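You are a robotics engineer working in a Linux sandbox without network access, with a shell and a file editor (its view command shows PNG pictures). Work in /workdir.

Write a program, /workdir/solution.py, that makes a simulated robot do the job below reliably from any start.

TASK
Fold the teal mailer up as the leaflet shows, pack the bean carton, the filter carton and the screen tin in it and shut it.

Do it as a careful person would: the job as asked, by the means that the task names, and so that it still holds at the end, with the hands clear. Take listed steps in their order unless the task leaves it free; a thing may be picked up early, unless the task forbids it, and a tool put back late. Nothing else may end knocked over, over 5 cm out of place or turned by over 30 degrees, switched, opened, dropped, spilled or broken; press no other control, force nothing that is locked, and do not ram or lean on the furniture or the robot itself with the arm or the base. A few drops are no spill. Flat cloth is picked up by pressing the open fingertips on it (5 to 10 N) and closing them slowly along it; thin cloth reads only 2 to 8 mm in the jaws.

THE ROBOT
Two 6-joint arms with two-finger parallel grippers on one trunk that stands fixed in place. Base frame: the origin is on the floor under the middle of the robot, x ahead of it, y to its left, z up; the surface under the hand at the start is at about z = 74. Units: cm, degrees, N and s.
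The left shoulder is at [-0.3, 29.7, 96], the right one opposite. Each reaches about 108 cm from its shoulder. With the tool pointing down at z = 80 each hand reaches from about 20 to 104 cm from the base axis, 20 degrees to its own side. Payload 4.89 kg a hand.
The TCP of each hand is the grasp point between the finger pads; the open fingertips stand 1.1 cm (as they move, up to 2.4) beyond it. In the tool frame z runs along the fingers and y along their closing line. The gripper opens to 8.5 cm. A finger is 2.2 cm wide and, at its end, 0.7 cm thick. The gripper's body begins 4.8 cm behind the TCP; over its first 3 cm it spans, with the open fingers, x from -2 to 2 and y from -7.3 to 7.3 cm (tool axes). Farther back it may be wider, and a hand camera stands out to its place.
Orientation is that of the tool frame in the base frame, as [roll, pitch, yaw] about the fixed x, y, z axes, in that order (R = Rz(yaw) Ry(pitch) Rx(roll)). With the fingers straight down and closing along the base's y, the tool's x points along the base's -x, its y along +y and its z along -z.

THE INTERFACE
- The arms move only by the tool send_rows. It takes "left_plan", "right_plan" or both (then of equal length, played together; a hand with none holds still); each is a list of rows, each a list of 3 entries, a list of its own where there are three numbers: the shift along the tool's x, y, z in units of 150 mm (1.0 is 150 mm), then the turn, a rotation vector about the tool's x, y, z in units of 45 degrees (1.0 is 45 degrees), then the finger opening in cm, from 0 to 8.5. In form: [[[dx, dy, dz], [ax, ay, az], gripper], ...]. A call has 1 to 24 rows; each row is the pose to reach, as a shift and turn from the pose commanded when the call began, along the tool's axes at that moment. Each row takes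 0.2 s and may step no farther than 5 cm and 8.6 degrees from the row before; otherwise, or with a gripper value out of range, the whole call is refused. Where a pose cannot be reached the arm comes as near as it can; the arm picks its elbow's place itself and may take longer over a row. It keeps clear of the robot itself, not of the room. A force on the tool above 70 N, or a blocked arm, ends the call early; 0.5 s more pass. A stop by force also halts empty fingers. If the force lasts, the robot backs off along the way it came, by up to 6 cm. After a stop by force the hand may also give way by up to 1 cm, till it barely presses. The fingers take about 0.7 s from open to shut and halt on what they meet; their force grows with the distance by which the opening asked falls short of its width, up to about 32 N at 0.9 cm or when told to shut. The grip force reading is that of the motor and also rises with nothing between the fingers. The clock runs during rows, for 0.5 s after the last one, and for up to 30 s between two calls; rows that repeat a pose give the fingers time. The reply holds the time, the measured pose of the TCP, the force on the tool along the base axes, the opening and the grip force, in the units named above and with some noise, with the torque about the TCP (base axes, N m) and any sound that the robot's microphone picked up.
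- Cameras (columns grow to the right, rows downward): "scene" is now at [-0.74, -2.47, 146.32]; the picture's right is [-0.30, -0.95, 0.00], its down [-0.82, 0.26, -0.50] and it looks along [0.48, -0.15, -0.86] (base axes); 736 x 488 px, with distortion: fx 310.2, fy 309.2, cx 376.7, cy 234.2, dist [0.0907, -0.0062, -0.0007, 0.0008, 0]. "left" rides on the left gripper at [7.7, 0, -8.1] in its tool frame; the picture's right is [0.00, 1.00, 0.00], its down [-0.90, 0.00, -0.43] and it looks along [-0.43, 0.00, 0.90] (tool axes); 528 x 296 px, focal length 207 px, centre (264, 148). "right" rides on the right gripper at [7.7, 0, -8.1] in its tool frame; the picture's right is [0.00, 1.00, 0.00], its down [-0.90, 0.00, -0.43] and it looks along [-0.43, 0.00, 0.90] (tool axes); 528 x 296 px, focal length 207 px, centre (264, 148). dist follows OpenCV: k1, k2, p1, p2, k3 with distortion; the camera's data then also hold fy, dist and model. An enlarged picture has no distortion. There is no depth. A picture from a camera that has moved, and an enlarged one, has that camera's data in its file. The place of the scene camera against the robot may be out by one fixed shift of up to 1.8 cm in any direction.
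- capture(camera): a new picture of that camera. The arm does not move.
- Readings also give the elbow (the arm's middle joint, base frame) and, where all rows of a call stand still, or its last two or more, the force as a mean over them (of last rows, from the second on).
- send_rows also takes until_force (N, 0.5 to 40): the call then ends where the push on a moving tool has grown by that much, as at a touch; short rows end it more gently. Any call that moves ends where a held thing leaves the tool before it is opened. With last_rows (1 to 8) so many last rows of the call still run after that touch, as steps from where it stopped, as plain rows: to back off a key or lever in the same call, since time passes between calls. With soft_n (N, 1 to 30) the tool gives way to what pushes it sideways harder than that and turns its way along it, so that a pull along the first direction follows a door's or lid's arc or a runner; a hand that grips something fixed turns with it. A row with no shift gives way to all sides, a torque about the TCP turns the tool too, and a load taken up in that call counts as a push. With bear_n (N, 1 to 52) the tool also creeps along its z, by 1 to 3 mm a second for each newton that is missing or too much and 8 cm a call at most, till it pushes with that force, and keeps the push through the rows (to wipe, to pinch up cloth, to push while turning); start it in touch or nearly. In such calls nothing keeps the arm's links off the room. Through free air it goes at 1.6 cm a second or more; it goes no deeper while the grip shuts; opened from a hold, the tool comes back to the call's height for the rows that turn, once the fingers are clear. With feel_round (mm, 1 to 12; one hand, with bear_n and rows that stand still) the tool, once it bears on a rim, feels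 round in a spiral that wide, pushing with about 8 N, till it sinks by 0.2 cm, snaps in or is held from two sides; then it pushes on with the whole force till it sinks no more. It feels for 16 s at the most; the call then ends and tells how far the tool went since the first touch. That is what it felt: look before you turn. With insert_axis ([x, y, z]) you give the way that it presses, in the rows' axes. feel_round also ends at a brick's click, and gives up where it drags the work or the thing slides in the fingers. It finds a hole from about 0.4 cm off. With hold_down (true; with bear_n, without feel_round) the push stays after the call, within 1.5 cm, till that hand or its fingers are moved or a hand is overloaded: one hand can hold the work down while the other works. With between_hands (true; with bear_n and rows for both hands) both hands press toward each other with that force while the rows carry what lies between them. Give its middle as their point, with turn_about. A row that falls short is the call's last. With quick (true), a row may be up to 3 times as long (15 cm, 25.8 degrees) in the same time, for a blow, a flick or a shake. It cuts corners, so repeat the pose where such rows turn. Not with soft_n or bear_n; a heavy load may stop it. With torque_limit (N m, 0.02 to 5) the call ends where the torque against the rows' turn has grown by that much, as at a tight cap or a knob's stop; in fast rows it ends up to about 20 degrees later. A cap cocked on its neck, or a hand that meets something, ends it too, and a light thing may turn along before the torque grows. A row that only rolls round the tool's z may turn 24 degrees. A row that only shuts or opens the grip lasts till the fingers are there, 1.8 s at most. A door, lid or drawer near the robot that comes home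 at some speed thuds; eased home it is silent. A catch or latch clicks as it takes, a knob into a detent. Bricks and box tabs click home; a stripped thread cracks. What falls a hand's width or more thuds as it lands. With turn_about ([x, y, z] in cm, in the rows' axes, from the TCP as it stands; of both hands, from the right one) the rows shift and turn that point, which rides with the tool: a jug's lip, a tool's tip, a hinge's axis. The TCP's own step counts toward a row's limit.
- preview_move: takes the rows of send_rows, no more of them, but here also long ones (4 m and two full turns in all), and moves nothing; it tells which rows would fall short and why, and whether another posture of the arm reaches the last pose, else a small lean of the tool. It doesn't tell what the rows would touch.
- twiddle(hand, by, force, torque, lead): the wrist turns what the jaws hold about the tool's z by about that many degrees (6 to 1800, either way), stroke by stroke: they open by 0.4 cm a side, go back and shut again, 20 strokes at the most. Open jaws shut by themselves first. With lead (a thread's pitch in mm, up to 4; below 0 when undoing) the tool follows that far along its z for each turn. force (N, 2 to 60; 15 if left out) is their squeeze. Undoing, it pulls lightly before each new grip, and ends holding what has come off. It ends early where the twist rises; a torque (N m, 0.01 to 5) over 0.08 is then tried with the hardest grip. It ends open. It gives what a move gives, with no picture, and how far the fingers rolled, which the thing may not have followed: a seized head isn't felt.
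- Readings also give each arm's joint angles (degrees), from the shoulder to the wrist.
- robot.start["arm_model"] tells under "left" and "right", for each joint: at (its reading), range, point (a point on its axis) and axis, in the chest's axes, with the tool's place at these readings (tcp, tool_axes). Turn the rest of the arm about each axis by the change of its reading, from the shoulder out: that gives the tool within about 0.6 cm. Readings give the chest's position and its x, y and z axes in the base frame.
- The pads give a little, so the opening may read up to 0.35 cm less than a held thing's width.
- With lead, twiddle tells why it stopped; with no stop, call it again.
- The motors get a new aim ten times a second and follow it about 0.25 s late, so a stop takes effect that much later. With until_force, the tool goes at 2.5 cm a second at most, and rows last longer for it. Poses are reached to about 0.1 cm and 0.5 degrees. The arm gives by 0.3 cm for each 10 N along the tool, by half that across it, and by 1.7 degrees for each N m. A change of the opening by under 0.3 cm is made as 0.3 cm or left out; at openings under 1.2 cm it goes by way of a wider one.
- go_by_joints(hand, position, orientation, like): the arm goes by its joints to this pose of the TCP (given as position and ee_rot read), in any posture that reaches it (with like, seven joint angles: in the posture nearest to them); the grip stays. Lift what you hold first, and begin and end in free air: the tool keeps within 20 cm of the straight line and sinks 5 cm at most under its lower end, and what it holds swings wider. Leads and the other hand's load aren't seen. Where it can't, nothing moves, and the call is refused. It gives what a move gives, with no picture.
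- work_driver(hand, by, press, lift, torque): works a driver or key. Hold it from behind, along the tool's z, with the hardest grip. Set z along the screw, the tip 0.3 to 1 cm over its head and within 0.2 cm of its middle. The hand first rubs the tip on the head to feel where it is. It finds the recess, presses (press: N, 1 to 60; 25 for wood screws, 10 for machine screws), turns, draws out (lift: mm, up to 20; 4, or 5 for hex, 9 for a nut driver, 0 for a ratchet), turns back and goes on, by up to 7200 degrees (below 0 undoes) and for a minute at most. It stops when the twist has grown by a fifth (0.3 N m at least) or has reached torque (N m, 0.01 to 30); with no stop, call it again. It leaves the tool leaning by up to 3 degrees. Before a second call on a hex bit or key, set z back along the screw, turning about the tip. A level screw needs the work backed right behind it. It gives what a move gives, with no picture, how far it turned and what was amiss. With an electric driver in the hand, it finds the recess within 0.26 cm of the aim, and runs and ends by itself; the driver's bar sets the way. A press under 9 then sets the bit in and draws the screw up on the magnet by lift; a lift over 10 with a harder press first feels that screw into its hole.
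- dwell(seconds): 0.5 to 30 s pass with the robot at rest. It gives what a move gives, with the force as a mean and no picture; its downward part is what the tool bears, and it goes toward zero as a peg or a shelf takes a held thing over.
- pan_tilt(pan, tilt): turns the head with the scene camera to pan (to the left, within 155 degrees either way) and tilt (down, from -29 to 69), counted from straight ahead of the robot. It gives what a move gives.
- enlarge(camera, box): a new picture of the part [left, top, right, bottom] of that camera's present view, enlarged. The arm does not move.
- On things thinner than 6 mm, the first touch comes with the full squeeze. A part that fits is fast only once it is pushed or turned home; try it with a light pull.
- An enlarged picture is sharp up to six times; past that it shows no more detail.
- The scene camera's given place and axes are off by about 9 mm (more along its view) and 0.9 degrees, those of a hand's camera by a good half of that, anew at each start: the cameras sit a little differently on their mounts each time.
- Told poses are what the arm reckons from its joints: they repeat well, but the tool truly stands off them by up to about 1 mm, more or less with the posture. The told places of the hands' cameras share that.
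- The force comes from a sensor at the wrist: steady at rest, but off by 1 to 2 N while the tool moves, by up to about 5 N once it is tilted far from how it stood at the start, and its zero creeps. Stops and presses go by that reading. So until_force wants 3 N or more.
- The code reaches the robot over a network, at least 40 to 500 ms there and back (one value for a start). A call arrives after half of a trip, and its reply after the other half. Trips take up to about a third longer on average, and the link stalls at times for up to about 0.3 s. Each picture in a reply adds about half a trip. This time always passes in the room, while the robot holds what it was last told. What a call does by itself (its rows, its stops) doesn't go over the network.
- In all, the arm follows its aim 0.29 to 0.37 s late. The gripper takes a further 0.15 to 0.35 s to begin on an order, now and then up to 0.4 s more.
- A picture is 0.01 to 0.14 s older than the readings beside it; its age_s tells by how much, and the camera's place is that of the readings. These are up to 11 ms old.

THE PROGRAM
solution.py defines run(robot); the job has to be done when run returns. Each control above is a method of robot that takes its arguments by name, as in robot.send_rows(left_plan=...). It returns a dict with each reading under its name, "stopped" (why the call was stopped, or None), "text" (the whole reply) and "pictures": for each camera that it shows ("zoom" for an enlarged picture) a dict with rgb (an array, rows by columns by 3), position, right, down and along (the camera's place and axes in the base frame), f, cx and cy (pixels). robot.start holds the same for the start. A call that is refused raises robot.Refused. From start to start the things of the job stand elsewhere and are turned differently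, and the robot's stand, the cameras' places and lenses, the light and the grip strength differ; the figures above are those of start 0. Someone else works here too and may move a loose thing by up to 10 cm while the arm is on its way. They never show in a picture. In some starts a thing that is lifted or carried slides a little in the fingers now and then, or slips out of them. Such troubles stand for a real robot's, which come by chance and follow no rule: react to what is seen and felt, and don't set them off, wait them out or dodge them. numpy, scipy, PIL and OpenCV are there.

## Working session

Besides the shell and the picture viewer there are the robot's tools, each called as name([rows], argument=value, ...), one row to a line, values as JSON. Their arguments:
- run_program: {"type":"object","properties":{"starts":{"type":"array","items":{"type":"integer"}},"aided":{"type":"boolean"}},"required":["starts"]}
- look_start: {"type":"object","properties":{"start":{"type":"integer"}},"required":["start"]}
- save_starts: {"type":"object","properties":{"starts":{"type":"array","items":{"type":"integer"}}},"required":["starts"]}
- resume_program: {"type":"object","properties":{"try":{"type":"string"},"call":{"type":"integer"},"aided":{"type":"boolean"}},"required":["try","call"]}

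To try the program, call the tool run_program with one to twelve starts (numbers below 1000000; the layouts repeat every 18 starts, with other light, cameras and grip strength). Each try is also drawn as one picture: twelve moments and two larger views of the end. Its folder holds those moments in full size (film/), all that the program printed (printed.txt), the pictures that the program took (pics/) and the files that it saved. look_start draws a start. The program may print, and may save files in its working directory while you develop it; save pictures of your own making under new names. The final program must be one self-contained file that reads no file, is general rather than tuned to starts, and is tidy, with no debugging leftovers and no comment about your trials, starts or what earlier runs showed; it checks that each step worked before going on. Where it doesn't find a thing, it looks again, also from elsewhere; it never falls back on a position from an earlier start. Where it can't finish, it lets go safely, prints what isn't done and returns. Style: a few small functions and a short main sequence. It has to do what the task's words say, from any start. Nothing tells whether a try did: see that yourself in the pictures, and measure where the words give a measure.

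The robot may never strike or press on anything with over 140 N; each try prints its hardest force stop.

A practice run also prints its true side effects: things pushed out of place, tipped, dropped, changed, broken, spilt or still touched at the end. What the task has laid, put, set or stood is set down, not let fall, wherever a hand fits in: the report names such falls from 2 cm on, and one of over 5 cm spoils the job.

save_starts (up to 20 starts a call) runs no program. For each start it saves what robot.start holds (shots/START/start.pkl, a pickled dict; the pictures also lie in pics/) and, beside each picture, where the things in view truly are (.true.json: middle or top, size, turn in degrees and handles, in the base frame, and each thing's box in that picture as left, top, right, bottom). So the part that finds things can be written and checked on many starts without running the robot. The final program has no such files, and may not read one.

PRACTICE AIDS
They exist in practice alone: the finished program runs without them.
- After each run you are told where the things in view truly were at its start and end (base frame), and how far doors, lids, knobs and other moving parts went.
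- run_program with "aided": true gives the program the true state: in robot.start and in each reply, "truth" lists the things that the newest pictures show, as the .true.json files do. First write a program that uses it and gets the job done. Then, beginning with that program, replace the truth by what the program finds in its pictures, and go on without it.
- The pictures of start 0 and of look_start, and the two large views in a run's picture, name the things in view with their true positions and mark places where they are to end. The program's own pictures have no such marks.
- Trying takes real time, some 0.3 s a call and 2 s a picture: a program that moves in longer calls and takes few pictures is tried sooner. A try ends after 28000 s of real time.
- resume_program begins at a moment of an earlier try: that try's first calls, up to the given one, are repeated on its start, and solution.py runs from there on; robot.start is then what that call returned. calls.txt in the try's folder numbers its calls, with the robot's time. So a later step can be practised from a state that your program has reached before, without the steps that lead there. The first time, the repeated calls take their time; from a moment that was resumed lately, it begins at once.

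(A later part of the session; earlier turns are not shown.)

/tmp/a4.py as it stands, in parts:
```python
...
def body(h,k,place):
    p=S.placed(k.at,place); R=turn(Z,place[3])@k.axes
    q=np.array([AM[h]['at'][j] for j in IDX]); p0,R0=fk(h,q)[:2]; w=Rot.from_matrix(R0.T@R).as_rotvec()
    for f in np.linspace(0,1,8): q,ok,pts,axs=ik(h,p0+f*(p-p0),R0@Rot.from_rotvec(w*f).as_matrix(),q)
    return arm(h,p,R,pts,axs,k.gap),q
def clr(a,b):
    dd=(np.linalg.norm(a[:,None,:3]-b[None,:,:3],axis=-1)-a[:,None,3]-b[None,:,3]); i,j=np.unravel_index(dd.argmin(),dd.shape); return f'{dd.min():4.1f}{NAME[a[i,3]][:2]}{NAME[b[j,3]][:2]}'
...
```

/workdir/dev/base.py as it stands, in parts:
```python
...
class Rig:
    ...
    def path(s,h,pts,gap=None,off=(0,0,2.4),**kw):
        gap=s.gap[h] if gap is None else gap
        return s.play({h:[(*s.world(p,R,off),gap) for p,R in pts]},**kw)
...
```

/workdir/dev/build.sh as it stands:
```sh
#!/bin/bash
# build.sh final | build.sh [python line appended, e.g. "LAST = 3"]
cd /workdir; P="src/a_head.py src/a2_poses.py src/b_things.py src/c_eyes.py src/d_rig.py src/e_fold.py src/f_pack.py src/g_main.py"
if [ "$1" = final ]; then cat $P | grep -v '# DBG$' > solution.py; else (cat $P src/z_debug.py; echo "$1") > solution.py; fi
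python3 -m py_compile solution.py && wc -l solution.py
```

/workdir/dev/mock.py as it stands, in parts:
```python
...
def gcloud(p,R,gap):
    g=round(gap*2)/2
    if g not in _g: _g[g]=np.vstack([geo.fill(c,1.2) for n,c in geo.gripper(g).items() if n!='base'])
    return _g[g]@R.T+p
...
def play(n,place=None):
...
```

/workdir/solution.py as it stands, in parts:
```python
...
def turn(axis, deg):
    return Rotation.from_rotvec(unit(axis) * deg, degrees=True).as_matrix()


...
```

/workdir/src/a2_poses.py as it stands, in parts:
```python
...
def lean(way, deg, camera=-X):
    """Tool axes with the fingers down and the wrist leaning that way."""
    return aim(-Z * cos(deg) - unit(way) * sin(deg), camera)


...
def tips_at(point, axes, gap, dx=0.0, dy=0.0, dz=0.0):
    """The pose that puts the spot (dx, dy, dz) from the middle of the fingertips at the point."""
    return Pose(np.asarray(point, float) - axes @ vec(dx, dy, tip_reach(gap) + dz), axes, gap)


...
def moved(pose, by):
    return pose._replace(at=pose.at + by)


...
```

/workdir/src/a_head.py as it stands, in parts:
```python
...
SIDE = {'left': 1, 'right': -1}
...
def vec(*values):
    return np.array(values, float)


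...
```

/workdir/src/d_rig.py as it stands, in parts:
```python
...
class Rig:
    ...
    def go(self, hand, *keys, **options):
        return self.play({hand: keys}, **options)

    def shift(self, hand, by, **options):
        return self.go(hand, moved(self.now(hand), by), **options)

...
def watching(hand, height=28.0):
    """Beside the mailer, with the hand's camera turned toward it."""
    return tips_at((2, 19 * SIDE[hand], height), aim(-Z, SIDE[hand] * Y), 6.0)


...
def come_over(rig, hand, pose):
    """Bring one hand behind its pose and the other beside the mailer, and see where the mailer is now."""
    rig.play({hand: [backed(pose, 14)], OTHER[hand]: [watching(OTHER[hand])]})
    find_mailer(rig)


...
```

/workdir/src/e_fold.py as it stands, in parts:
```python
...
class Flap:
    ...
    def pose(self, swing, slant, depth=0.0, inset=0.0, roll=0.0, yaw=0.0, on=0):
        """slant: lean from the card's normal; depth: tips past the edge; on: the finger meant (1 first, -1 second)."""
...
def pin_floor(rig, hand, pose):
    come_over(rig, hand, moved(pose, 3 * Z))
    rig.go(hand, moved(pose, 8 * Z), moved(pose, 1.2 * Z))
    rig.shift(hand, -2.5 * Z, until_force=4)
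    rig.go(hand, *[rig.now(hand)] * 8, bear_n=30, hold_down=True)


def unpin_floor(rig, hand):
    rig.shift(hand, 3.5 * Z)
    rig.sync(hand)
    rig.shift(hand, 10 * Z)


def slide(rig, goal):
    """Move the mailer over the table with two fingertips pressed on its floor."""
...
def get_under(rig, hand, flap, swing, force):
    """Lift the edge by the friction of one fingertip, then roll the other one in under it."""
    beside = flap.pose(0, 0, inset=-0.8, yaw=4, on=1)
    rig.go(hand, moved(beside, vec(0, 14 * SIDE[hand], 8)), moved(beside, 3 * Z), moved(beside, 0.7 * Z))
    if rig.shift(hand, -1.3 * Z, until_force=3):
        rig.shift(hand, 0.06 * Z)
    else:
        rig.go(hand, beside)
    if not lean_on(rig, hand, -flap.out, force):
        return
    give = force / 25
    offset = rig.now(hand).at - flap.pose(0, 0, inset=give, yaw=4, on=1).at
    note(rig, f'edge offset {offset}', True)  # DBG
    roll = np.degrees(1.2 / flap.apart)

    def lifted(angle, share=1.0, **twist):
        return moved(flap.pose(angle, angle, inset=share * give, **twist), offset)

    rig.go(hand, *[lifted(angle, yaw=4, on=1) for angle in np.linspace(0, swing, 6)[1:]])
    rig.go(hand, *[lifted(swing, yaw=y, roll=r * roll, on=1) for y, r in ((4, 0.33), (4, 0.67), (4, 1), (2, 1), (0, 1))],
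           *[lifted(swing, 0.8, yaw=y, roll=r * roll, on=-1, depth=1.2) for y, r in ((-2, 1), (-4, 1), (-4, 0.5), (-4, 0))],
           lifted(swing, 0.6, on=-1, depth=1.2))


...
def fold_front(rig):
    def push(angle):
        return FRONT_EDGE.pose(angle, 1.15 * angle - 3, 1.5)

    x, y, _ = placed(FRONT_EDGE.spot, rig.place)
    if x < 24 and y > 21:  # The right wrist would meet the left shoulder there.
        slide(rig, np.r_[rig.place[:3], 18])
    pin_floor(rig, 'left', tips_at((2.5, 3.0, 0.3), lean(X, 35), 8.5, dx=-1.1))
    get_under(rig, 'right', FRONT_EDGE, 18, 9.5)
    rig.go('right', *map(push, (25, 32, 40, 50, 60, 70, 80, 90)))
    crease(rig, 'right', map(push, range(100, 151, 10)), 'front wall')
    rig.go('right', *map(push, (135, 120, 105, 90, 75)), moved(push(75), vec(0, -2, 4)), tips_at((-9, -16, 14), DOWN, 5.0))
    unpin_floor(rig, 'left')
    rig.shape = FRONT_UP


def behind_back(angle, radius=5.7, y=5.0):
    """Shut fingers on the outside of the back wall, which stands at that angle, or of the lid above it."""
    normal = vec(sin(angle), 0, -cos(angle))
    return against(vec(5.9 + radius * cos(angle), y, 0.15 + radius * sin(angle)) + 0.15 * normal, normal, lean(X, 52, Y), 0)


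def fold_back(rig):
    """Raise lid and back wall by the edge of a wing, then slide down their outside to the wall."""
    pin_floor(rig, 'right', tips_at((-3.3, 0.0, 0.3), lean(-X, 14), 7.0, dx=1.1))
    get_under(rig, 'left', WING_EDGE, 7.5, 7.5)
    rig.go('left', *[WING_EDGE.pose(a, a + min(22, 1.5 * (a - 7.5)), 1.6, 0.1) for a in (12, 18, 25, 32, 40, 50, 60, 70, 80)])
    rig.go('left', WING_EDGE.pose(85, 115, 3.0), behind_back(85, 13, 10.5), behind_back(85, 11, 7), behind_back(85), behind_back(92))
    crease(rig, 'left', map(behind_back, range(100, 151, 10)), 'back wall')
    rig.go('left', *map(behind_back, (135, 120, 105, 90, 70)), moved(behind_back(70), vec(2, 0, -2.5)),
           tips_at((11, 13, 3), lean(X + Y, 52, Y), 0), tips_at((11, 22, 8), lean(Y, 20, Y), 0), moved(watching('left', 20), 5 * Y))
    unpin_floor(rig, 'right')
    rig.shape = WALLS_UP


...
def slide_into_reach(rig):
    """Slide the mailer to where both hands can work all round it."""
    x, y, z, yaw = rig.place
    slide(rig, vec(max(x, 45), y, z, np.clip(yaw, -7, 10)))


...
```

```bash
cd /workdir; cat > /tmp/a5.py <<'E'
exec(open('/tmp/a4.py').read().split("if __name__")[0])
W=S.WING_EDGE
for place in [vec(34.3,27.3,74,a) for a in (-25,-10,0,10,18)]+[vec(34.3,23.3,74,a) for a in (-10,0,10)]+[vec(34.3,21.3,74,a) for a in (0,5,10)]+[vec(41.1,25.8,74,-16),vec(40.8,27.4,74,3),vec(34.7,18.6,74,15)]:
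    keys=[S.watching('left'),W.pose(0,0),W.pose(40,62),W.pose(85,115),S.behind_back(85,13,10.5),S.behind_back(90),S.behind_back(150),tips_at((11, 13, 3), lean(X + Y, 52, Y), 0), tips_at((11, 22, 8), lean(Y, 20, Y), 0), moved(S.watching('left', 20), 5 * Y)]
    LB=[body('left',k,place)[0] for k in keys]
    for y in (0,-3):
        R,q=body('right',tips_at((-3.3, y, 0.3), lean(-X, 14), 7.0, dx=1.1),place)
        print(place,y,*[clr(l,R) for l in LB])
E
python3 /tmp/a5.py
```

```text
[ 34.3  27.3  74.  -25. ] 0 -0.3shw2  4.5upw2  4.4upw2  3.5shw2  5.5upw2  5.3upw2  5.6upw2  0.7upw3 -0.6shw2 -1.1shw2
[ 34.3  27.3  74.  -25. ] -3 -0.2shw2  4.3upw3  4.1shw2  3.1shw2  5.5upw2  5.3upw2  5.6upw2 -0.0upw3 -0.5shw2 -1.1shw2
[ 34.3  27.3  74.  -10. ] 0 -1.4shw2  3.5shw2  1.9shw2  1.2shw2  4.4shw2  4.7upw3  5.2upw3  0.2shw2 -2.0shw2 -2.3shw2
[ 34.3  27.3  74.  -10. ] -3 -0.5shw2  3.8upw3  2.7shw2  2.0shw2  4.7upw3  4.4upw3  4.9upw3  1.0shw2 -1.2shw2 -1.5shw2
[34.3 27.3 74.   0. ] 0 -1.6shw2  2.5shw2  1.0shw2  0.4shw2  3.3shw2  4.0upw3  4.5upw3 -0.6shw2 -2.4shw2 -2.5shw2
[34.3 27.3 74.   0. ] -3 -0.3shw2  3.7shw2  2.2shw2  1.7shw2  4.5shw2  4.7upw3  5.1upw3  0.7shw2 -1.2shw3 -1.3shw3
[34.3 27.3 74.  10. ] 0 -1.5shw2  2.0shw2  0.4shw2  0.0shw2  2.6shw2  4.0shw2  4.0shw2 -1.0shw2 -2.5shw3 -2.5shw3
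[34.3 27.3 74.  10. ] -3  0.3shw3  3.6shw2  2.1shw2  1.8shw2  4.3shw2  5.5upw3  5.7shw2  0.8shw2 -0.3shw3 -0.3shw3
[34.3 27.3 74.  18. ] 0 -1.2shw3  1.8shw2  0.3shw2 -0.0shw2  2.3shw2  3.7shw2  3.8shw2 -0.9shw3 -1.6shw3 -1.7shw3
[34.3 27.3 74.  18. ] -3  1.0shw3  3.8shw2  2.4shw2  2.1shw2  4.3shw2  5.6shw2  5.7shw2  1.1shw3  1.2shw3  1.1shw3
[ 34.3  23.3  74.  -10. ] 0  1.5shw2  5.0upw3  4.4shw2  3.8shw2  5.9upw3  5.5upw3  6.0upw3  2.4upw3  0.3shw2  0.2shw2
[ 34.3  23.3  74.  -10. ] -3  2.4shw2  5.7upw3  5.2shw2  4.7shw2  6.4upw3  5.9upw3  6.4upw3  3.5shw2  1.2shw2  1.1shw2
[34.3 23.3 74.   0. ] 0  1.3shw2  5.2upw3  3.5shw2  3.0shw2  5.9shw2  5.4upw3  6.0upw3  1.8shw2 -0.2shw3 -0.1shw3
[34.3 23.3 74.   0. ] -3  2.7shw2  6.6shw2  4.8shw2  4.4shw2  7.2shw2  6.7upw3  6.8lili  3.2shw2  1.3shw3  1.4shw3
[34.3 23.3 74.  10. ] 0  1.5shw2  4.8shw2  3.0shw2  2.7shw2  5.3shw2  6.0upw3  6.3lili  1.5shw2  0.0shw3  0.1shw3
[34.3 23.3 74.  10. ] -3  3.3shw3  6.5shw2  4.8shw2  4.5shw2  7.1shw2  7.9upw3  6.8lili  3.3shw3  2.4shw2  2.4shw2
[34.3 21.3 74.   0. ] 0  2.9shw2  6.3upw3  4.8shw2  4.4shw2  7.0upw3  6.3upw3  6.3lili  3.1shw2  1.1shw3  1.3shw3
[34.3 21.3 74.   0. ] -3  4.3shw2  8.0upw3  6.2shw2  5.9shw2  8.6upw3  7.8upw3  6.8lili  4.5shw2  2.7shw2  2.9shw2
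[34.3 21.3 74.   5. ] 0  2.9shw2  6.4shw2  4.5shw2  4.2shw2  7.0shw2  6.7upw3  6.3lili  2.9shw2  1.1shw3  1.3shw3
[34.3 21.3 74.   5. ] -3  4.6shw3  8.0shw2  6.2shw2  5.9shw2  8.6shw2  8.5upw3  6.8lili  4.6shw3  3.1shw2  3.3shw2
[34.3 21.3 74.  10. ] 0  3.1shw2  6.2shw2  4.3shw2  4.1shw2  6.7shw2  7.2upw3  6.3lili  2.7shw3  1.4shw2  1.6shw3
[34.3 21.3 74.  10. ] -3  5.0shw3  8.1shw2  6.2shw2  6.0shw2  8.6shw2  9.3upw3  6.8lili  4.7shw3  3.8shw2  3.9shw2
[ 41.1  25.8  74.  -16. ] 0  5.8shw2  8.6upw3  8.5upw3  8.5shw2  9.0upw2  8.4upw2  6.3lili  4.3upw3  4.8shw2  4.7shw2
[ 41.1  25.8  74.  -16. ] -3  6.3shw2  8.2upw3  8.2upw3  8.6shw2  8.7upw3  8.0upw3  6.8lili  4.8upw3  5.5shw2  5.3shw2
[40.8 27.4 74.   3. ] 0  4.1shw2  7.5shw2  5.9shw2  5.5shw2  8.2shw2  7.6upw3  6.3lili  4.5shw2  3.0shw2  3.1shw2
[40.8 27.4 74.   3. ] -3  5.6shw2  8.7shw2  7.3shw2  6.9shw2  9.3shw2  8.4upw3  6.8lili  6.0shw2  4.6shw2  4.7shw2
[34.7 18.6 74.  15. ] 0  6.2shw3  8.5shw2  6.5shw2  6.4shw2  8.9shw2  9.7upw3  6.3lili  5.0shw3  4.2shw2  4.4shw2
[34.7 18.6 74.  15. ] -3  8.5shw3 10.7shw2  8.7shw3  8.6shw3 11.0shw2 12.2upw3  6.8lili  7.4shw2  6.9shw2  7.0shw2
```

```bash
cd /workdir; cat > /tmp/a7.py <<'E'
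import sys; sys.path.insert(0,'/workdir/dev'); sys.path.insert(0,'/workdir')
from mock import *
import solution as S
m=play(14); T={}
for w,h,p,R,g,place in m.trail:
    if 'pack' in w: continue
    C=(gcloud(p,R,g)-place[:3])@S.turn(S.Z,place[3]); C=C[(C[:,2]<2.6)&(C[:,1]<-10)]
    if len(C): T.setdefault((w,h),[]).append(C)
for k,v in T.items():
    C=np.vstack(v); print(k,C.min(0),C.max(0))
    if 'ears' in k[0]:
        for e in (1,-1):
            D=C[C[:,0]*e>0]; print('  ',e,D.min(0),D.max(0))
E
python3 /tmp/a7.py; sed -n '/^def behind_ear/,/^def fold_ears/p' solution.py
```

```text
('fold_ears:613', 'right') [  3.1 -19.9   1.6] [ 10.2 -17.2   2.6]
   1 [  3.1 -19.9   1.6] [ 10.2 -17.2   2.6]
def behind_ear(side, end, angle):
    """The inner finger on the ear of the back (end 1) or front (-1) wall, bent in by that angle."""
    normal, along = vec(end * cos(angle), side * sin(angle), 0), vec(-end * sin(angle), side * cos(angle), 0)
    tilt, radius, height = 0, 3.6, 4.0
    if end > 0:
        tilt, radius, height = np.interp(angle, [20, 90], [33, 0]), np.interp(angle, [10, 60], [4.6, 3.6]), np.interp(angle, [0, 45], [5.0, 4.0])
    return against(vec(5.9 * end, 9.5 * side, height) + radius * along + 0.15 * normal, normal, lean(side * Y, tilt), 4.5, -side)


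def fold_ears(rig, hand):Traceback (most recent call last):
  File "/tmp/a7.py", line 13, in <module>
    D=C[C[:,0]*e>0]; print('  ',e,D.min(0),D.max(0))
                                  ~~~~~^^^
    return umr_minimum(a, axis, None, out, keepdims, initial, where)
ValueError: zero-size array to reduction operation minimum which has no identity
```

```bash
cd /workdir; sed -i "s/    if 'ears' in k\[0\]:/    if 0:/" /tmp/a7.py; python3 /tmp/a7.py
```

```text
('fold_ears:613', 'right') [  3.1 -19.9   1.6] [ 10.2 -17.2   2.6]
('fold_right_side:697>raise_strip:657', 'right') [ -4.2 -29.    2. ] [ -2.  -25.1   2.4]
('fold_right_side:697>raise_strip:658', 'right') [ -4.2 -26.5   2. ] [ -2.  -24.3   2.4]
('fold_right_side:702>lock_strip:676', 'right') [ -4.2 -10.3   1.9] [ -2.  -10.3   1.9]
('fold_right_side:702>lock_strip:677', 'right') [ -4.2 -11.3   1.9] [ -2.  -10.5   1.9]
```

```bash
cd /workdir; python3 - <<'E'
p='src/e_fold.py'; s=open(p).read()
s=s.replace("moved(beside, vec(0, 14 * SIDE[hand], 8))","moved(beside, vec(0, 12 * SIDE[hand], 10) - 4 * flap.out)")
s=s.replace("slide(rig, np.r_[rig.place[:3], 18])","slide(rig, np.r_[rig.place[:3] - 6 * Y, 0])")
s=s.replace("tips_at((-3.3, 0.0, 0.3), lean(-X, 14)","tips_at((-3.3, -1.5, 0.3), lean(-X, 14)")
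s=s.replace("""    slide(rig, vec(max(x, 45), y, z, np.clip(yaw, -7, 10)))""","""    forward = max(0, 46 - x)
    slide(rig, vec(x + forward, max(y, min(y + forward / 2, 27)), z, np.clip(yaw, -7, 10)))""")
s=s.replace("np.interp(angle, [0, 45], [5.0, 4.0])","np.interp(angle, [20, 90], [5.0, 4.0])")
open(p,'w').write(s)
E
dev/build.sh final; python3 dev/mock.py | grep -v pack:; dev/build.sh ""
```

```text
914 solution.py
time [486, 482, 487, 483, 496, 483, 483, 485, 487, 484, 485, 485, 477, 483, 476, 483, 485, 483] calls 232
fold_front:560>get_under:524 r chest : 4(0.6)
fold_front:560>get_under:525 r chest : 4(0.6)
fold_front:560>get_under:526 r chest : 4(0.6)
fold_front:560>lean_on:512 r chest : 4(1.4)
fold_front:560>lean_on:513 r chest : 4(1.6)
fold_front:560>lean_on:516 r chest : 4(1.7)
fold_front:560>get_under:538 r chest : 4(1.7)
fold_front:560>get_under:539 r chest : 4(1.9)
fold_back:576>come_over:438 arms shoulder-cam : 4(0.0)
fold_back:576>pin_floor:485 arms shoulder-cam : 4(0.1)
fold_back:581 arms shoulder-w3 : 4(1.9)
fold_back:583>unpin_floor:493 arms shoulder-cam : 4(0.7)
slide_into_reach:597>come_over:438 arms shoulder-cam : 4(1.9)
fold_ears:614 r item9 : 7(0.0)
fold_ears:614 r item8 : 17(0.1)
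fold_right_side:698>raise_strip:658 r item9 : 4(0.1)
958 solution.py
```

```bash
cd /workdir; python3 - <<'E'
p='src/e_fold.py'; s=open(p).read()
s=s.replace("come_over(rig, hand, moved(pose, 3 * Z))","come_over(rig, hand, moved(pose, vec(3, 4 * SIDE[hand], 3)))")
s=s.replace("rig.shift(hand, 10 * Z)","rig.shift(hand, vec(3, 4 * SIDE[hand], 12))")
s=s.replace("rig.go(hand, moved(pose, 8 * Z), moved(pose, 1.2 * Z))","rig.go(hand, moved(pose, 7 * Z), moved(pose, 1.2 * Z))")
open(p,'w').write(s)
E
dev/build.sh final; python3 dev/mock.py 4 13 16 2| grep -v -E "pack:|chest"; dev/build.sh ""
```

```text
914 solution.py
time [497, 484, 485, 487] calls 237
fold_back:581 arms shoulder-w3 : 4(1.9)
fold_right_side:698>raise_strip:658 r item9 : 4(0.1)
958 solution.py
```

run_program(starts=[14,4,9,3], aided=true)

```text
start 14: the program ran to its end; ended at 359 s after 175 calls; force stops 0; side effects: none; picture: runs/040_start14/film.png
truly, at the start (base frame, cm): teal mailer middle [45.3, 11.8, 74.1], turned -85.0 degrees; bean carton middle [70.0, -27.3, 74.9], turned 141.0 degrees; teal mailer inside top [45.7, 11.9, 74.3], turned -85.0 degrees; filter carton middle [58.4, -16.4, 74.8], turned 18.0 degrees; screen tin middle [48.2, -20.7, 74.8], turned 115.0 degrees; brew glass middle [65.1, -38.5, 79.0], turned -90.0 degrees; teal mailer left lid wing middle [63.1, 24.9, 74.1], turned to 0.0 degrees (shut 90.0, open 0.0); coffee flask middle [55.1, -38.6, 77.9], turned -90.0 degrees; water tank middle [65.1, -47.7, 79.6], turned -90.0 degrees; teal mailer left back ear middle [53.5, 24.8, 74.1], turned to 0.0 degrees (shut 90.0, open 0.0); teal mailer lid middle [64.1, 13.6, 74.1], turned to -0.0 degrees (shut 90.0, open 0.0); glass rack middle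 [65.1, -43.1, 75.7], turned -90.0 degrees; teal mailer tuck flap middle [73.1, 14.4, 74.1], turned to -0.0 degrees (shut 90.0, open 0.0); teal mailer back wall middle [54.8, 12.7, 74.1], turned to -0.0 degrees (shut 90.0, open 0.0); drip sieve middle [55.1, -48.1, 74.7], turned -90.0 degrees; flask funnel middle [45.1, -38.6, 74.8], turned -90.0 degrees
truly, at the end (base frame, cm): teal mailer middle [44.2, 11.2, 74.1], turned -90.0 degrees; bean carton middle [70.0, -27.3, 74.9], turned 141.0 degrees; teal mailer inside top [44.6, 11.2, 74.3], turned -90.0 degrees; filter carton middle [58.4, -16.4, 74.8], turned 18.0 degrees; screen tin middle [48.2, -20.7, 74.8], turned 115.0 degrees; teal mailer right lid wing middle [59.2, -0.1, 82.6], turned to -13.0 degrees (shut 90.0, open 0.0); teal mailer right back ear middle [51.2, -0.8, 77.6], turned to 18.3 degrees (shut 90.0, open 0.0); teal mailer left back ear middle [51.4, 23.3, 77.5], turned to 11.8 degrees (shut 90.0, open 0.0); teal mailer left lid wing middle [59.9, 21.7, 81.3], turned to -49.6 degrees (shut 90.0, open 0.0); teal mailer left front ear middle [37.6, 23.3, 77.6], turned to -10.7 degrees (shut 90.0, open 0.0); teal mailer right inner wall middle [44.2, -9.9, 75.5], turned to -1.4 degrees (shut 90.0, open 0.0); teal mailer right front ear middle [37.5, -0.8, 77.6], turned to -12.1 degrees (shut 90.0, open 0.0); teal mailer left inner wall middle [44.2, 32.7, 74.2], turned to 0.6 degrees (shut 90.0, open 0.0); teal mailer left wall top middle [44.2, 28.7, 74.2], turned to 0.6 degrees (shut 90.0, open 0.0); teal mailer right wall top middle [44.2, -6.2, 74.3], turned to 19.9 degrees (shut 90.0, open 0.0); teal mailer lid middle [58.9, 11.2, 83.1], turned to -31.8 degrees (shut 90.0, open 0.0)
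truly, parts that move: teal mailer left lid wing turns from 90 (shut) to 0 (open) degrees: 0 at the start, -87 to 7.1 on the way, -49.6 at the end; teal mailer left back ear turns from 90 (shut) to 0 (open) degrees: 0 at the start, -13.2 to 29.7 on the way, 11.8 at the end; teal mailer lid turns from 90 (shut) to 0 (open) degrees: -0 at the start, -56.6 to 15 on the way, -31.8 at the end; teal mailer tuck flap turns from 90 (shut) to 0 (open) degrees: -0 at the start, -0.2 to -0 on the way, -0.2 at the end; teal mailer back wall turns from 90 (shut) to 0 (open) degrees: -0 at the start, -0 to 141.5 on the way, 59.7 at the end; teal mailer right wall top turns from 90 (shut) to 0 (open) degrees: 0 at the start, 0 to 24.9 on the way, 19.9 at the end; teal mailer left wall top turns from 90 (shut) to 0 (open) degrees: 0 at the start, 0 to 8.1 on the way, 0.6 at the end; teal mailer right outer wall turns from 90 (shut) to 0 (open) degrees: -0 at the start, -9.6 to 9.8 on the way, 0 at the end
the right inner wall is not down: trying again
the right inner wall is not down: trying again
The mailer is not packed and shut: the right inner wall is not down

start 4: the program crashed; ended at 64 s after 34 calls; force stops 0; side effects: none; picture: runs/040_start4/film.png
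truly, at the start (base frame, cm): teal mailer middle [34.3, 27.3, 74.1], turned -115.0 degrees; bean carton middle [40.9, -12.6, 74.9], turned -8.0 degrees; teal mailer inside top [34.7, 27.2, 74.3], turned -115.0 degrees; filter carton middle [58.6, 0.2, 74.8], turned 89.0 degrees; screen tin middle [45.8, -2.4, 74.8], turned -130.0 degrees; brew glass middle [50.1, -28.5, 79.0], turned -90.0 degrees; teal mailer tuck flap middle [59.7, 15.5, 74.1], turned to -0.0 degrees (shut 90.0, open 0.0); teal mailer right lid wing middle [46.7, 9.0, 74.1], turned to 0.0 degrees (shut 90.0, open 0.0); teal mailer left back ear middle [48.0, 34.4, 74.1], turned to 0.0 degrees (shut 90.0, open 0.0); mailer leaflet middle [77.7, 20.3, 87.3], turned -90.0 degrees; teal mailer left lid wing middle [56.3, 29.7, 74.1], turned to 0.0 degrees (shut 90.0, open 0.0); teal mailer left wall top middle [41.7, 43.2, 74.1], turned to 0.0 degrees (shut 90.0, open 0.0); teal mailer left outer wall middle [40.0, 39.6, 74.1], turned to -0.0 degrees (shut 90.0, open 0.0); teal mailer left inner wall middle [43.4, 46.7, 74.1], turned to 0.0 degrees (shut 90.0, open 0.0); glass rack middle [50.1, -33.1, 75.7], turned -90.0 degrees; teal mailer back wall middle [43.0, 23.3, 74.1], turned to -0.0 degrees (shut 90.0, open 0.0)
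truly, at the end (base frame, cm): teal mailer middle [33.9, 24.3, 74.1], turned -110.0 degrees; bean carton middle [40.9, -12.6, 74.9], turned -8.0 degrees; teal mailer inside top [34.2, 24.2, 74.3], turned -110.0 degrees; filter carton middle [58.6, 0.2, 74.8], turned 89.0 degrees; screen tin middle [45.8, -2.4, 74.8], turned -130.0 degrees; teal mailer right front ear middle [20.9, 16.1, 74.2], turned to 0.0 degrees (shut 90.0, open 0.0); teal mailer back wall middle [42.8, 21.0, 74.1], turned to -0.0 degrees (shut 90.0, open 0.0); teal mailer front wall middle [24.9, 27.6, 74.2], turned to 0.1 degrees (shut 90.0, open 0.0); teal mailer right outer wall middle [29.2, 11.6, 74.2], turned to 0.0 degrees (shut 90.0, open 0.0); teal mailer lid middle [51.7, 17.8, 74.2], turned to 0.0 degrees (shut 90.0, open 0.0); teal mailer right wall top middle [27.9, 7.9, 74.2], turned to -0.0 degrees (shut 90.0, open 0.0); teal mailer left back ear middle [46.9, 32.5, 74.2], turned to 0.0 degrees (shut 90.0, open 0.0); teal mailer left lid wing middle [55.6, 28.6, 74.2], turned to 0.0 degrees (shut 90.0, open 0.0); teal mailer right inner wall middle [26.5, 4.2, 74.2], turned to -0.0 degrees (shut 90.0, open 0.0); teal mailer right back ear middle [38.6, 9.7, 74.2], turned to 0.0 degrees (shut 90.0, open 0.0); teal mailer left outer wall middle [38.5, 37.0, 74.2], turned to 0.0 degrees (shut 90.0, open 0.0)
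truly, parts that move: teal mailer tuck flap turns from 90 (shut) to 0 (open) degrees: -0 at the start, -0 to -0 on the way, 0 at the end; teal mailer right lid wing turns from 90 (shut) to 0 (open) degrees: 0 at the start, 0 to 0 on the way, 0 at the end; teal mailer left back ear turns from 90 (shut) to 0 (open) degrees: 0 at the start, 0 to 0 on the way, 0 at the end; teal mailer left lid wing turns from 90 (shut) to 0 (open) degrees: 0 at the start, 0 to 0 on the way, 0 at the end; teal mailer left wall top turns from 90 (shut) to 0 (open) degrees: 0 at the start, 0 to 0 on the way, -0 at the end; teal mailer left outer wall turns from 90 (shut) to 0 (open) degrees: -0 at the start, -0 to -0 on the way, 0 at the end; teal mailer left inner wall turns from 90 (shut) to 0 (open) degrees: 0 at the start, 0 to 0 on the way, -0 at the end; teal mailer back wall turns from 90 (shut) to 0 (open) degrees: -0 at the start, -0 to -0 on the way, -0 at the end
03, in attempt
    return step(rig, *arguments)
  File "solution.py", line 564, in fold_front
    get_under(rig, 'right', FRONT_EDGE, 18, 9.5)
    ~~~~~~~~~^^^^^^^^^^^^^^^^^^^^^^^^^^^^^^^^^^^
  File "solution.py", line 527, in get_under
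    rig.go(hand, moved(beside, vec(0, 12 * SIDE[hand], 10) - 4 * flap.out), moved(beside, 3 * Z), moved(beside, 0.7 * Z))
    ~~~~~~^^^^^^^^^^^^^^^^^^^^^^^^^^^^^^^^^^^^^^^^^^^^^^^^^^^^^^^^^^^^^^^^^^^^^^^^^^^^^^^^^^^^^^^^^^^^^^^^^^^^^^^^^^^^^^^
  File "solution.py", line 356, in go
    return self.play({hand: keys}, **options)
           ~~~~~~~~~^^^^^^^^^^^^^^^^^^^^^^^^^
  File "solution.py", line 347, in play
    raise Missed('a pose is out of reach')
<run_path>.Missed: a pose is out of reach

During handling of the above exception, another exception occurred:

Traceback (most recent call last):
  File "solution.py", line 920, in run
    attempt(rig, *step)
    ~~~~~~~^^^^^^^^^^^^
  File "solution.py", line 909, in attempt
    stand_clear(rig)
    ~~~~~~~~~~~^^^^^
  File "solution.py", line 397, in stand_clear
    let_go(rig, hand, min(8.5, rig.gap(hand) + 2.0))
    ~~~~~~^^^^^^^^^^^^^^^^^^^^^^^^^^^^^^^^^^^^^^^^^^
  File "solution.py", line 403, in let_go
    rig.go(hand, backed(rig.now(hand), back))
    ~~~~~~^^^^^^^^^^^^^^^^^^^^^^^^^^^^^^^^^^^
  File "solution.py", line 356, in go
    return self.play({hand: keys}, **options)
           ~~~~~~~~~^^^^^^^^^^^^^^^^^^^^^^^^^
  File "solution.py", line 347, in play
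    raise Missed('a pose is out of reach')
<run_path>.Missed: a pose is out of reach

During handling of the above exception, another exception occurred:

Traceback (most recent call last):
  File "solution.py", line 923, in run
    stand_clear(rig)
    ~~~~~~~~~~~^^^^^
  File "solution.py", line 397, in stand_clear
    let_go(rig, hand, min(8.5, rig.gap(hand) + 2.0))
    ~~~~~~^^^^^^^^^^^^^^^^^^^^^^^^^^^^^^^^^^^^^^^^^^
  File "solution.py", line 403, in let_go
    rig.go(hand, backed(rig.now(hand), back))
    ~~~~~~^^^^^^^^^^^^^^^^^^^^^^^^^^^^^^^^^^^
  File "solution.py", line 356, in go
    return self.play({hand: keys}, **options)
           ~~~~~~~~~^^^^^^^^^^^^^^^^^^^^^^^^^
  File "solution.py", line 347, in play
    raise Missed('a pose is out of reach')
<run_path>.Missed: a pose is out of reach

start 9: the program crashed; ended at 372 s after 153 calls; force stops 1, the hardest at 70 N; side effects: none; picture: runs/040_start9/film.png
truly, at the start (base frame, cm): teal mailer middle [37.0, 11.6, 74.1], turned -82.0 degrees; bean carton middle [50.0, -21.1, 74.9], turned 169.0 degrees; teal mailer inside top [37.4, 11.7, 74.3], turned -82.0 degrees; filter carton middle [47.6, -30.1, 74.8], turned 164.0 degrees; screen tin middle [34.4, -24.4, 74.8], turned -154.0 degrees; brew glass middle [60.1, -38.5, 79.0], turned -90.0 degrees; water tank middle [60.1, -47.7, 79.6], turned -90.0 degrees; glass rack middle [60.1, -43.1, 75.7], turned -90.0 degrees; coffee flask middle [50.1, -38.6, 77.9], turned -90.0 degrees; teal mailer lid middle [55.7, 14.4, 74.1], turned to -0.0 degrees (shut 90.0, open 0.0); teal mailer back wall middle [46.4, 13.0, 74.1], turned to -0.0 degrees (shut 90.0, open 0.0); teal mailer left lid wing middle [54.0, 25.7, 74.1],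 turned to 0.0 degrees (shut 90.0, open 0.0); teal mailer tuck flap middle [64.6, 15.7, 74.1], turned to -0.0 degrees (shut 90.0, open 0.0); drip sieve middle [50.1, -48.1, 74.7], turned -90.0 degrees; teal mailer left back ear middle [44.5, 25.0, 74.1], turned to 0.0 degrees (shut 90.0, open 0.0); teal mailer right lid wing middle [57.4, 3.1, 74.1], turned to 0.0 degrees (shut 90.0, open 0.0)
truly, at the end (base frame, cm): teal mailer middle [38.1, 9.5, 74.1], turned -78.0 degrees; bean carton middle [50.0, -21.1, 74.9], turned 169.0 degrees; teal mailer inside top [38.4, 9.6, 74.3], turned -78.0 degrees; filter carton middle [47.6, -30.1, 74.8], turned 164.0 degrees; screen tin middle [34.4, -24.4, 74.8], turned -154.0 degrees; teal mailer left front ear middle [32.7, 18.3, 77.8], turned to 86.9 degrees (shut 90.0, open 0.0); teal mailer front wall middle [32.1, 8.3, 77.8], turned to 87.1 degrees (shut 90.0, open 0.0); teal mailer right inner wall middle [42.4, -11.4, 74.2], turned to -0.5 degrees (shut 90.0, open 0.0); teal mailer left back ear middle [40.7, 20.3, 78.4], turned to 77.6 degrees (shut 90.0, open 0.0); teal mailer left outer wall middle [35.3, 22.7, 74.2], turned to 0.3 degrees (shut 90.0, open 0.0); teal mailer right wall top middle [41.6, -7.6, 74.2], turned to -0.1 degrees (shut 90.0, open 0.0); teal mailer left wall top middle [34.5, 26.6, 74.2], turned to 0.7 degrees (shut 90.0, open 0.0); teal mailer back wall middle [45.2, 11.0, 77.6], turned to 68.1 degrees (shut 90.0, open 0.0); teal mailer right front ear middle [36.6, -0.6, 77.8], turned to 86.9 degrees (shut 90.0, open 0.0); teal mailer right outer wall middle [40.8, -3.7, 74.2], turned to 0.3 degrees (shut 90.0, open 0.0); teal mailer left inner wall middle [33.7, 30.5, 74.3], turned to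 0.5 degrees (shut 90.0, open 0.0)
truly, parts that move: teal mailer lid turns from 90 (shut) to 0 (open) degrees: -0 at the start, -56 to 27.7 on the way, -29.4 at the end; teal mailer back wall turns from 90 (shut) to 0 (open) degrees: -0 at the start, -0 to 141.8 on the way, 68.1 at the end; teal mailer left lid wing turns from 90 (shut) to 0 (open) degrees: 0 at the start, -60.2 to 7.6 on the way, -33.3 at the end; teal mailer tuck flap turns from 90 (shut) to 0 (open) degrees: -0 at the start, -1.1 to -0 on the way, -1 at the end; teal mailer left back ear turns from 90 (shut) to 0 (open) degrees: 0 at the start, -14 to 134.7 on the way, 77.6 at the end; teal mailer right lid wing turns from 90 (shut) to 0 (open) degrees: 0 at the start, 0 to 0 on the way, -0 at the end; teal mailer left wall top turns from 90 (shut) to 0 (open) degrees: 0 at the start, 0 to 7.7 on the way, 0.7 at the end; teal mailer right wall top turns from 90 (shut) to 0 (open) degrees: 0 at the start, -0.1 to 1.2 on the way, -0.1 at the end
stopped in row 3 (right hand): the force on the tool passed its limit at 70 N (the readings are from after the stop); the commanded pose is now the measured one: trying again
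a pose is out of reach: trying again
a pose is out of reach: trying again
a pose is out of reach: trying again
The mailer is not packed and shut: a pose is out of reach
Traceback (most recent call last):
  File "solution.py", line 920, in run
    attempt(rig, *step)
    ~~~~~~~^^^^^^^^^^^^
  File "solution.py", line 903, in attempt
    return step(rig, *arguments)
  File "solution.py", line 702, in fold_right_side
    raise_strip(rig, 'right')
    ~~~~~~~~~~~^^^^^^^^^^^^^^
  File "solution.py", line 662, in raise_strip
    rig.play({hand: [moved(beside, 12 * Z), beside, under_strip(side, 9, 9, 0.2)], OTHER[hand]: [hold, tipped(9), tipped(9)]}, step=3)
    ~~~~~~~~^^^^^^^^^^^^^^^^^^^^^^^^^^^^^^^^^^^^^^^^^^^^^^^^^^^^^^^^^^^^^^^^^^^^^^^^^^^^^^^^^^^^^^^^^^^^^^^^^^^^^^^^^^^^^^^^^^^^^^^^^^
  File "solution.py", line 347, in play
    raise Missed('a pose is out of reach')
<run_path>.Missed: a pose is out of reach

During handling of the above exception, another exception occurred:

Traceback (most recent call last):
  File "solution.py", line 923, in run
    stand_clear(rig)
    ~~~~~~~~~~~^^^^^
  File "solution.py", line 397, in stand_clear
    let_go(rig, hand, min(8.5, rig.gap(hand) + 2.0))
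    ~~~~~~^^^^^^^^^^^^^^^^^^^^^^^^^^^^^^^^^^^^^^^^^^
  File "solution.py", line 403, in let_go
    rig.go(hand, backed(rig.now(hand), back))
    ~~~~~~^^^^^^^^^^^^^^^^^^^^^^^^^^^^^^^^^^^
  File "solution.py", line 356, in go
    return self.play({hand: keys}, **options)
           ~~~~~~~~~^^^^^^^^^^^^^^^^^^^^^^^^^
  File "solution.py", line 347, in play
    raise Missed('a pose is out of reach')
<run_path>.Missed: a pose is out of reach

start 3: the program ran to its end; ended at 460 s after 207 calls; force stops 0; side effects: none; picture: runs/040_start3/film.png
truly, at the start (base frame, cm): teal mailer middle [53.8, 15.4, 74.1], turned -69.0 degrees; bean carton middle [47.4, -15.2, 74.9], turned 57.0 degrees; teal mailer inside top [54.1, 15.6, 74.3], turned -69.0 degrees; filter carton middle [66.7, -15.6, 74.8], turned -120.0 degrees; screen tin middle [73.6, 0.4, 74.8], turned 102.0 degrees; brew glass middle [70.1, -28.5, 79.0], turned -90.0 degrees; coffee flask middle [60.1, -28.6, 77.9], turned -90.0 degrees; water tank middle [70.1, -37.7, 79.6], turned -90.0 degrees; glass rack middle [70.1, -33.1, 75.7], turned -90.0 degrees; teal mailer back wall middle [62.7, 18.9, 74.1], turned to -0.0 degrees (shut 90.0, open 0.0); teal mailer left back ear middle [58.1, 30.2, 74.1], turned to 0.0 degrees (shut 90.0, open 0.0); teal mailer left outer wall middle [48.9, 28.0, 74.1], turned to -0.0 degrees (shut 90.0, open 0.0); teal mailer right inner wall middle [61.5, -4.5, 74.1], turned to 0.0 degrees (shut 90.0, open 0.0); teal mailer lid middle [71.4, 22.3, 74.1], turned to -0.0 degrees (shut 90.0, open 0.0); teal mailer left wall top middle [47.4, 31.7, 74.1], turned to 0.0 degrees (shut 90.0, open 0.0); teal mailer left lid wing middle [67.3, 33.0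, 74.1], turned to 0.0 degrees (shut 90.0, open 0.0)
truly, at the end (base frame, cm): teal mailer middle [52.7, 13.5, 74.1], turned -77.0 degrees; bean carton middle [47.4, -15.2, 74.9], turned 57.0 degrees; teal mailer inside top [53.1, 13.6, 74.3], turned -77.0 degrees; filter carton middle [66.7, -15.6, 74.8], turned -120.0 degrees; screen tin middle [73.6, 0.4, 74.8], turned 102.0 degrees; teal mailer right lid wing middle [69.2, 5.6, 83.4], turned to -0.8 degrees (shut 90.0, open 0.0); teal mailer right back ear middle [62.1, 3.4, 77.6], turned to 17.3 degrees (shut 90.0, open 0.0); teal mailer left lid wing middle [65.2, 27.2, 81.6], turned to -49.8 degrees (shut 90.0, open 0.0); teal mailer left back ear middle [56.8, 26.9, 77.5], turned to 11.6 degrees (shut 90.0, open 0.0); teal mailer left front ear middle [43.6, 23.8, 77.6], turned to -9.0 degrees (shut 90.0, open 0.0); teal mailer right front ear middle [49.5, 0.3, 77.7], turned to -1.7 degrees (shut 90.0, open 0.0); teal mailer right inner wall middle [57.6, -7.2, 75.3], turned to -1.2 degrees (shut 90.0, open 0.0); teal mailer lid middle [66.6, 16.8, 83.5], turned to -32.7 degrees (shut 90.0, open 0.0); teal mailer left inner wall middle [47.8, 34.3, 74.3], turned to 0.4 degrees (shut 90.0, open 0.0); teal mailer left wall top middle [48.7, 30.5, 74.2], turned to 0.9 degrees (shut 90.0, open 0.0); teal mailer right wall top middle [56.7, -3.5, 74.2], turned to 16.0 degrees (shut 90.0, open 0.0)
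truly, parts that move: teal mailer back wall turns from 90 (shut) to 0 (open) degrees: -0 at the start, -0 to 142.2 on the way, 62.3 at the end; teal mailer left back ear turns from 90 (shut) to 0 (open) degrees: 0 at the start, -14.8 to 27.3 on the way, 11.6 at the end; teal mailer left outer wall turns from 90 (shut) to 0 (open) degrees: -0 at the start, -14.1 to 7.1 on the way, 0.4 at the end; teal mailer right inner wall turns from 90 (shut) to 0 (open) degrees: 0 at the start, -1.2 to 14 on the way, -1.2 at the end; teal mailer lid turns from 90 (shut) to 0 (open) degrees: -0 at the start, -57.6 to 19.8 on the way, -32.7 at the end; teal mailer left wall top turns from 90 (shut) to 0 (open) degrees: 0 at the start, 0 to 7.5 on the way, 0.9 at the end; teal mailer left lid wing turns from 90 (shut) to 0 (open) degrees: 0 at the start, -87.1 to 7.1 on the way, -49.8 at the end; teal mailer left inner wall turns from 90 (shut) to 0 (open) degrees: 0 at the start, 0 to 2.8 on the way, 0.4 at the end
the front wall did not come up: trying again
the right inner wall is not down: trying again
the right inner wall is not down: trying again
The mailer is not packed and shut: the right inner wall is not down
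```

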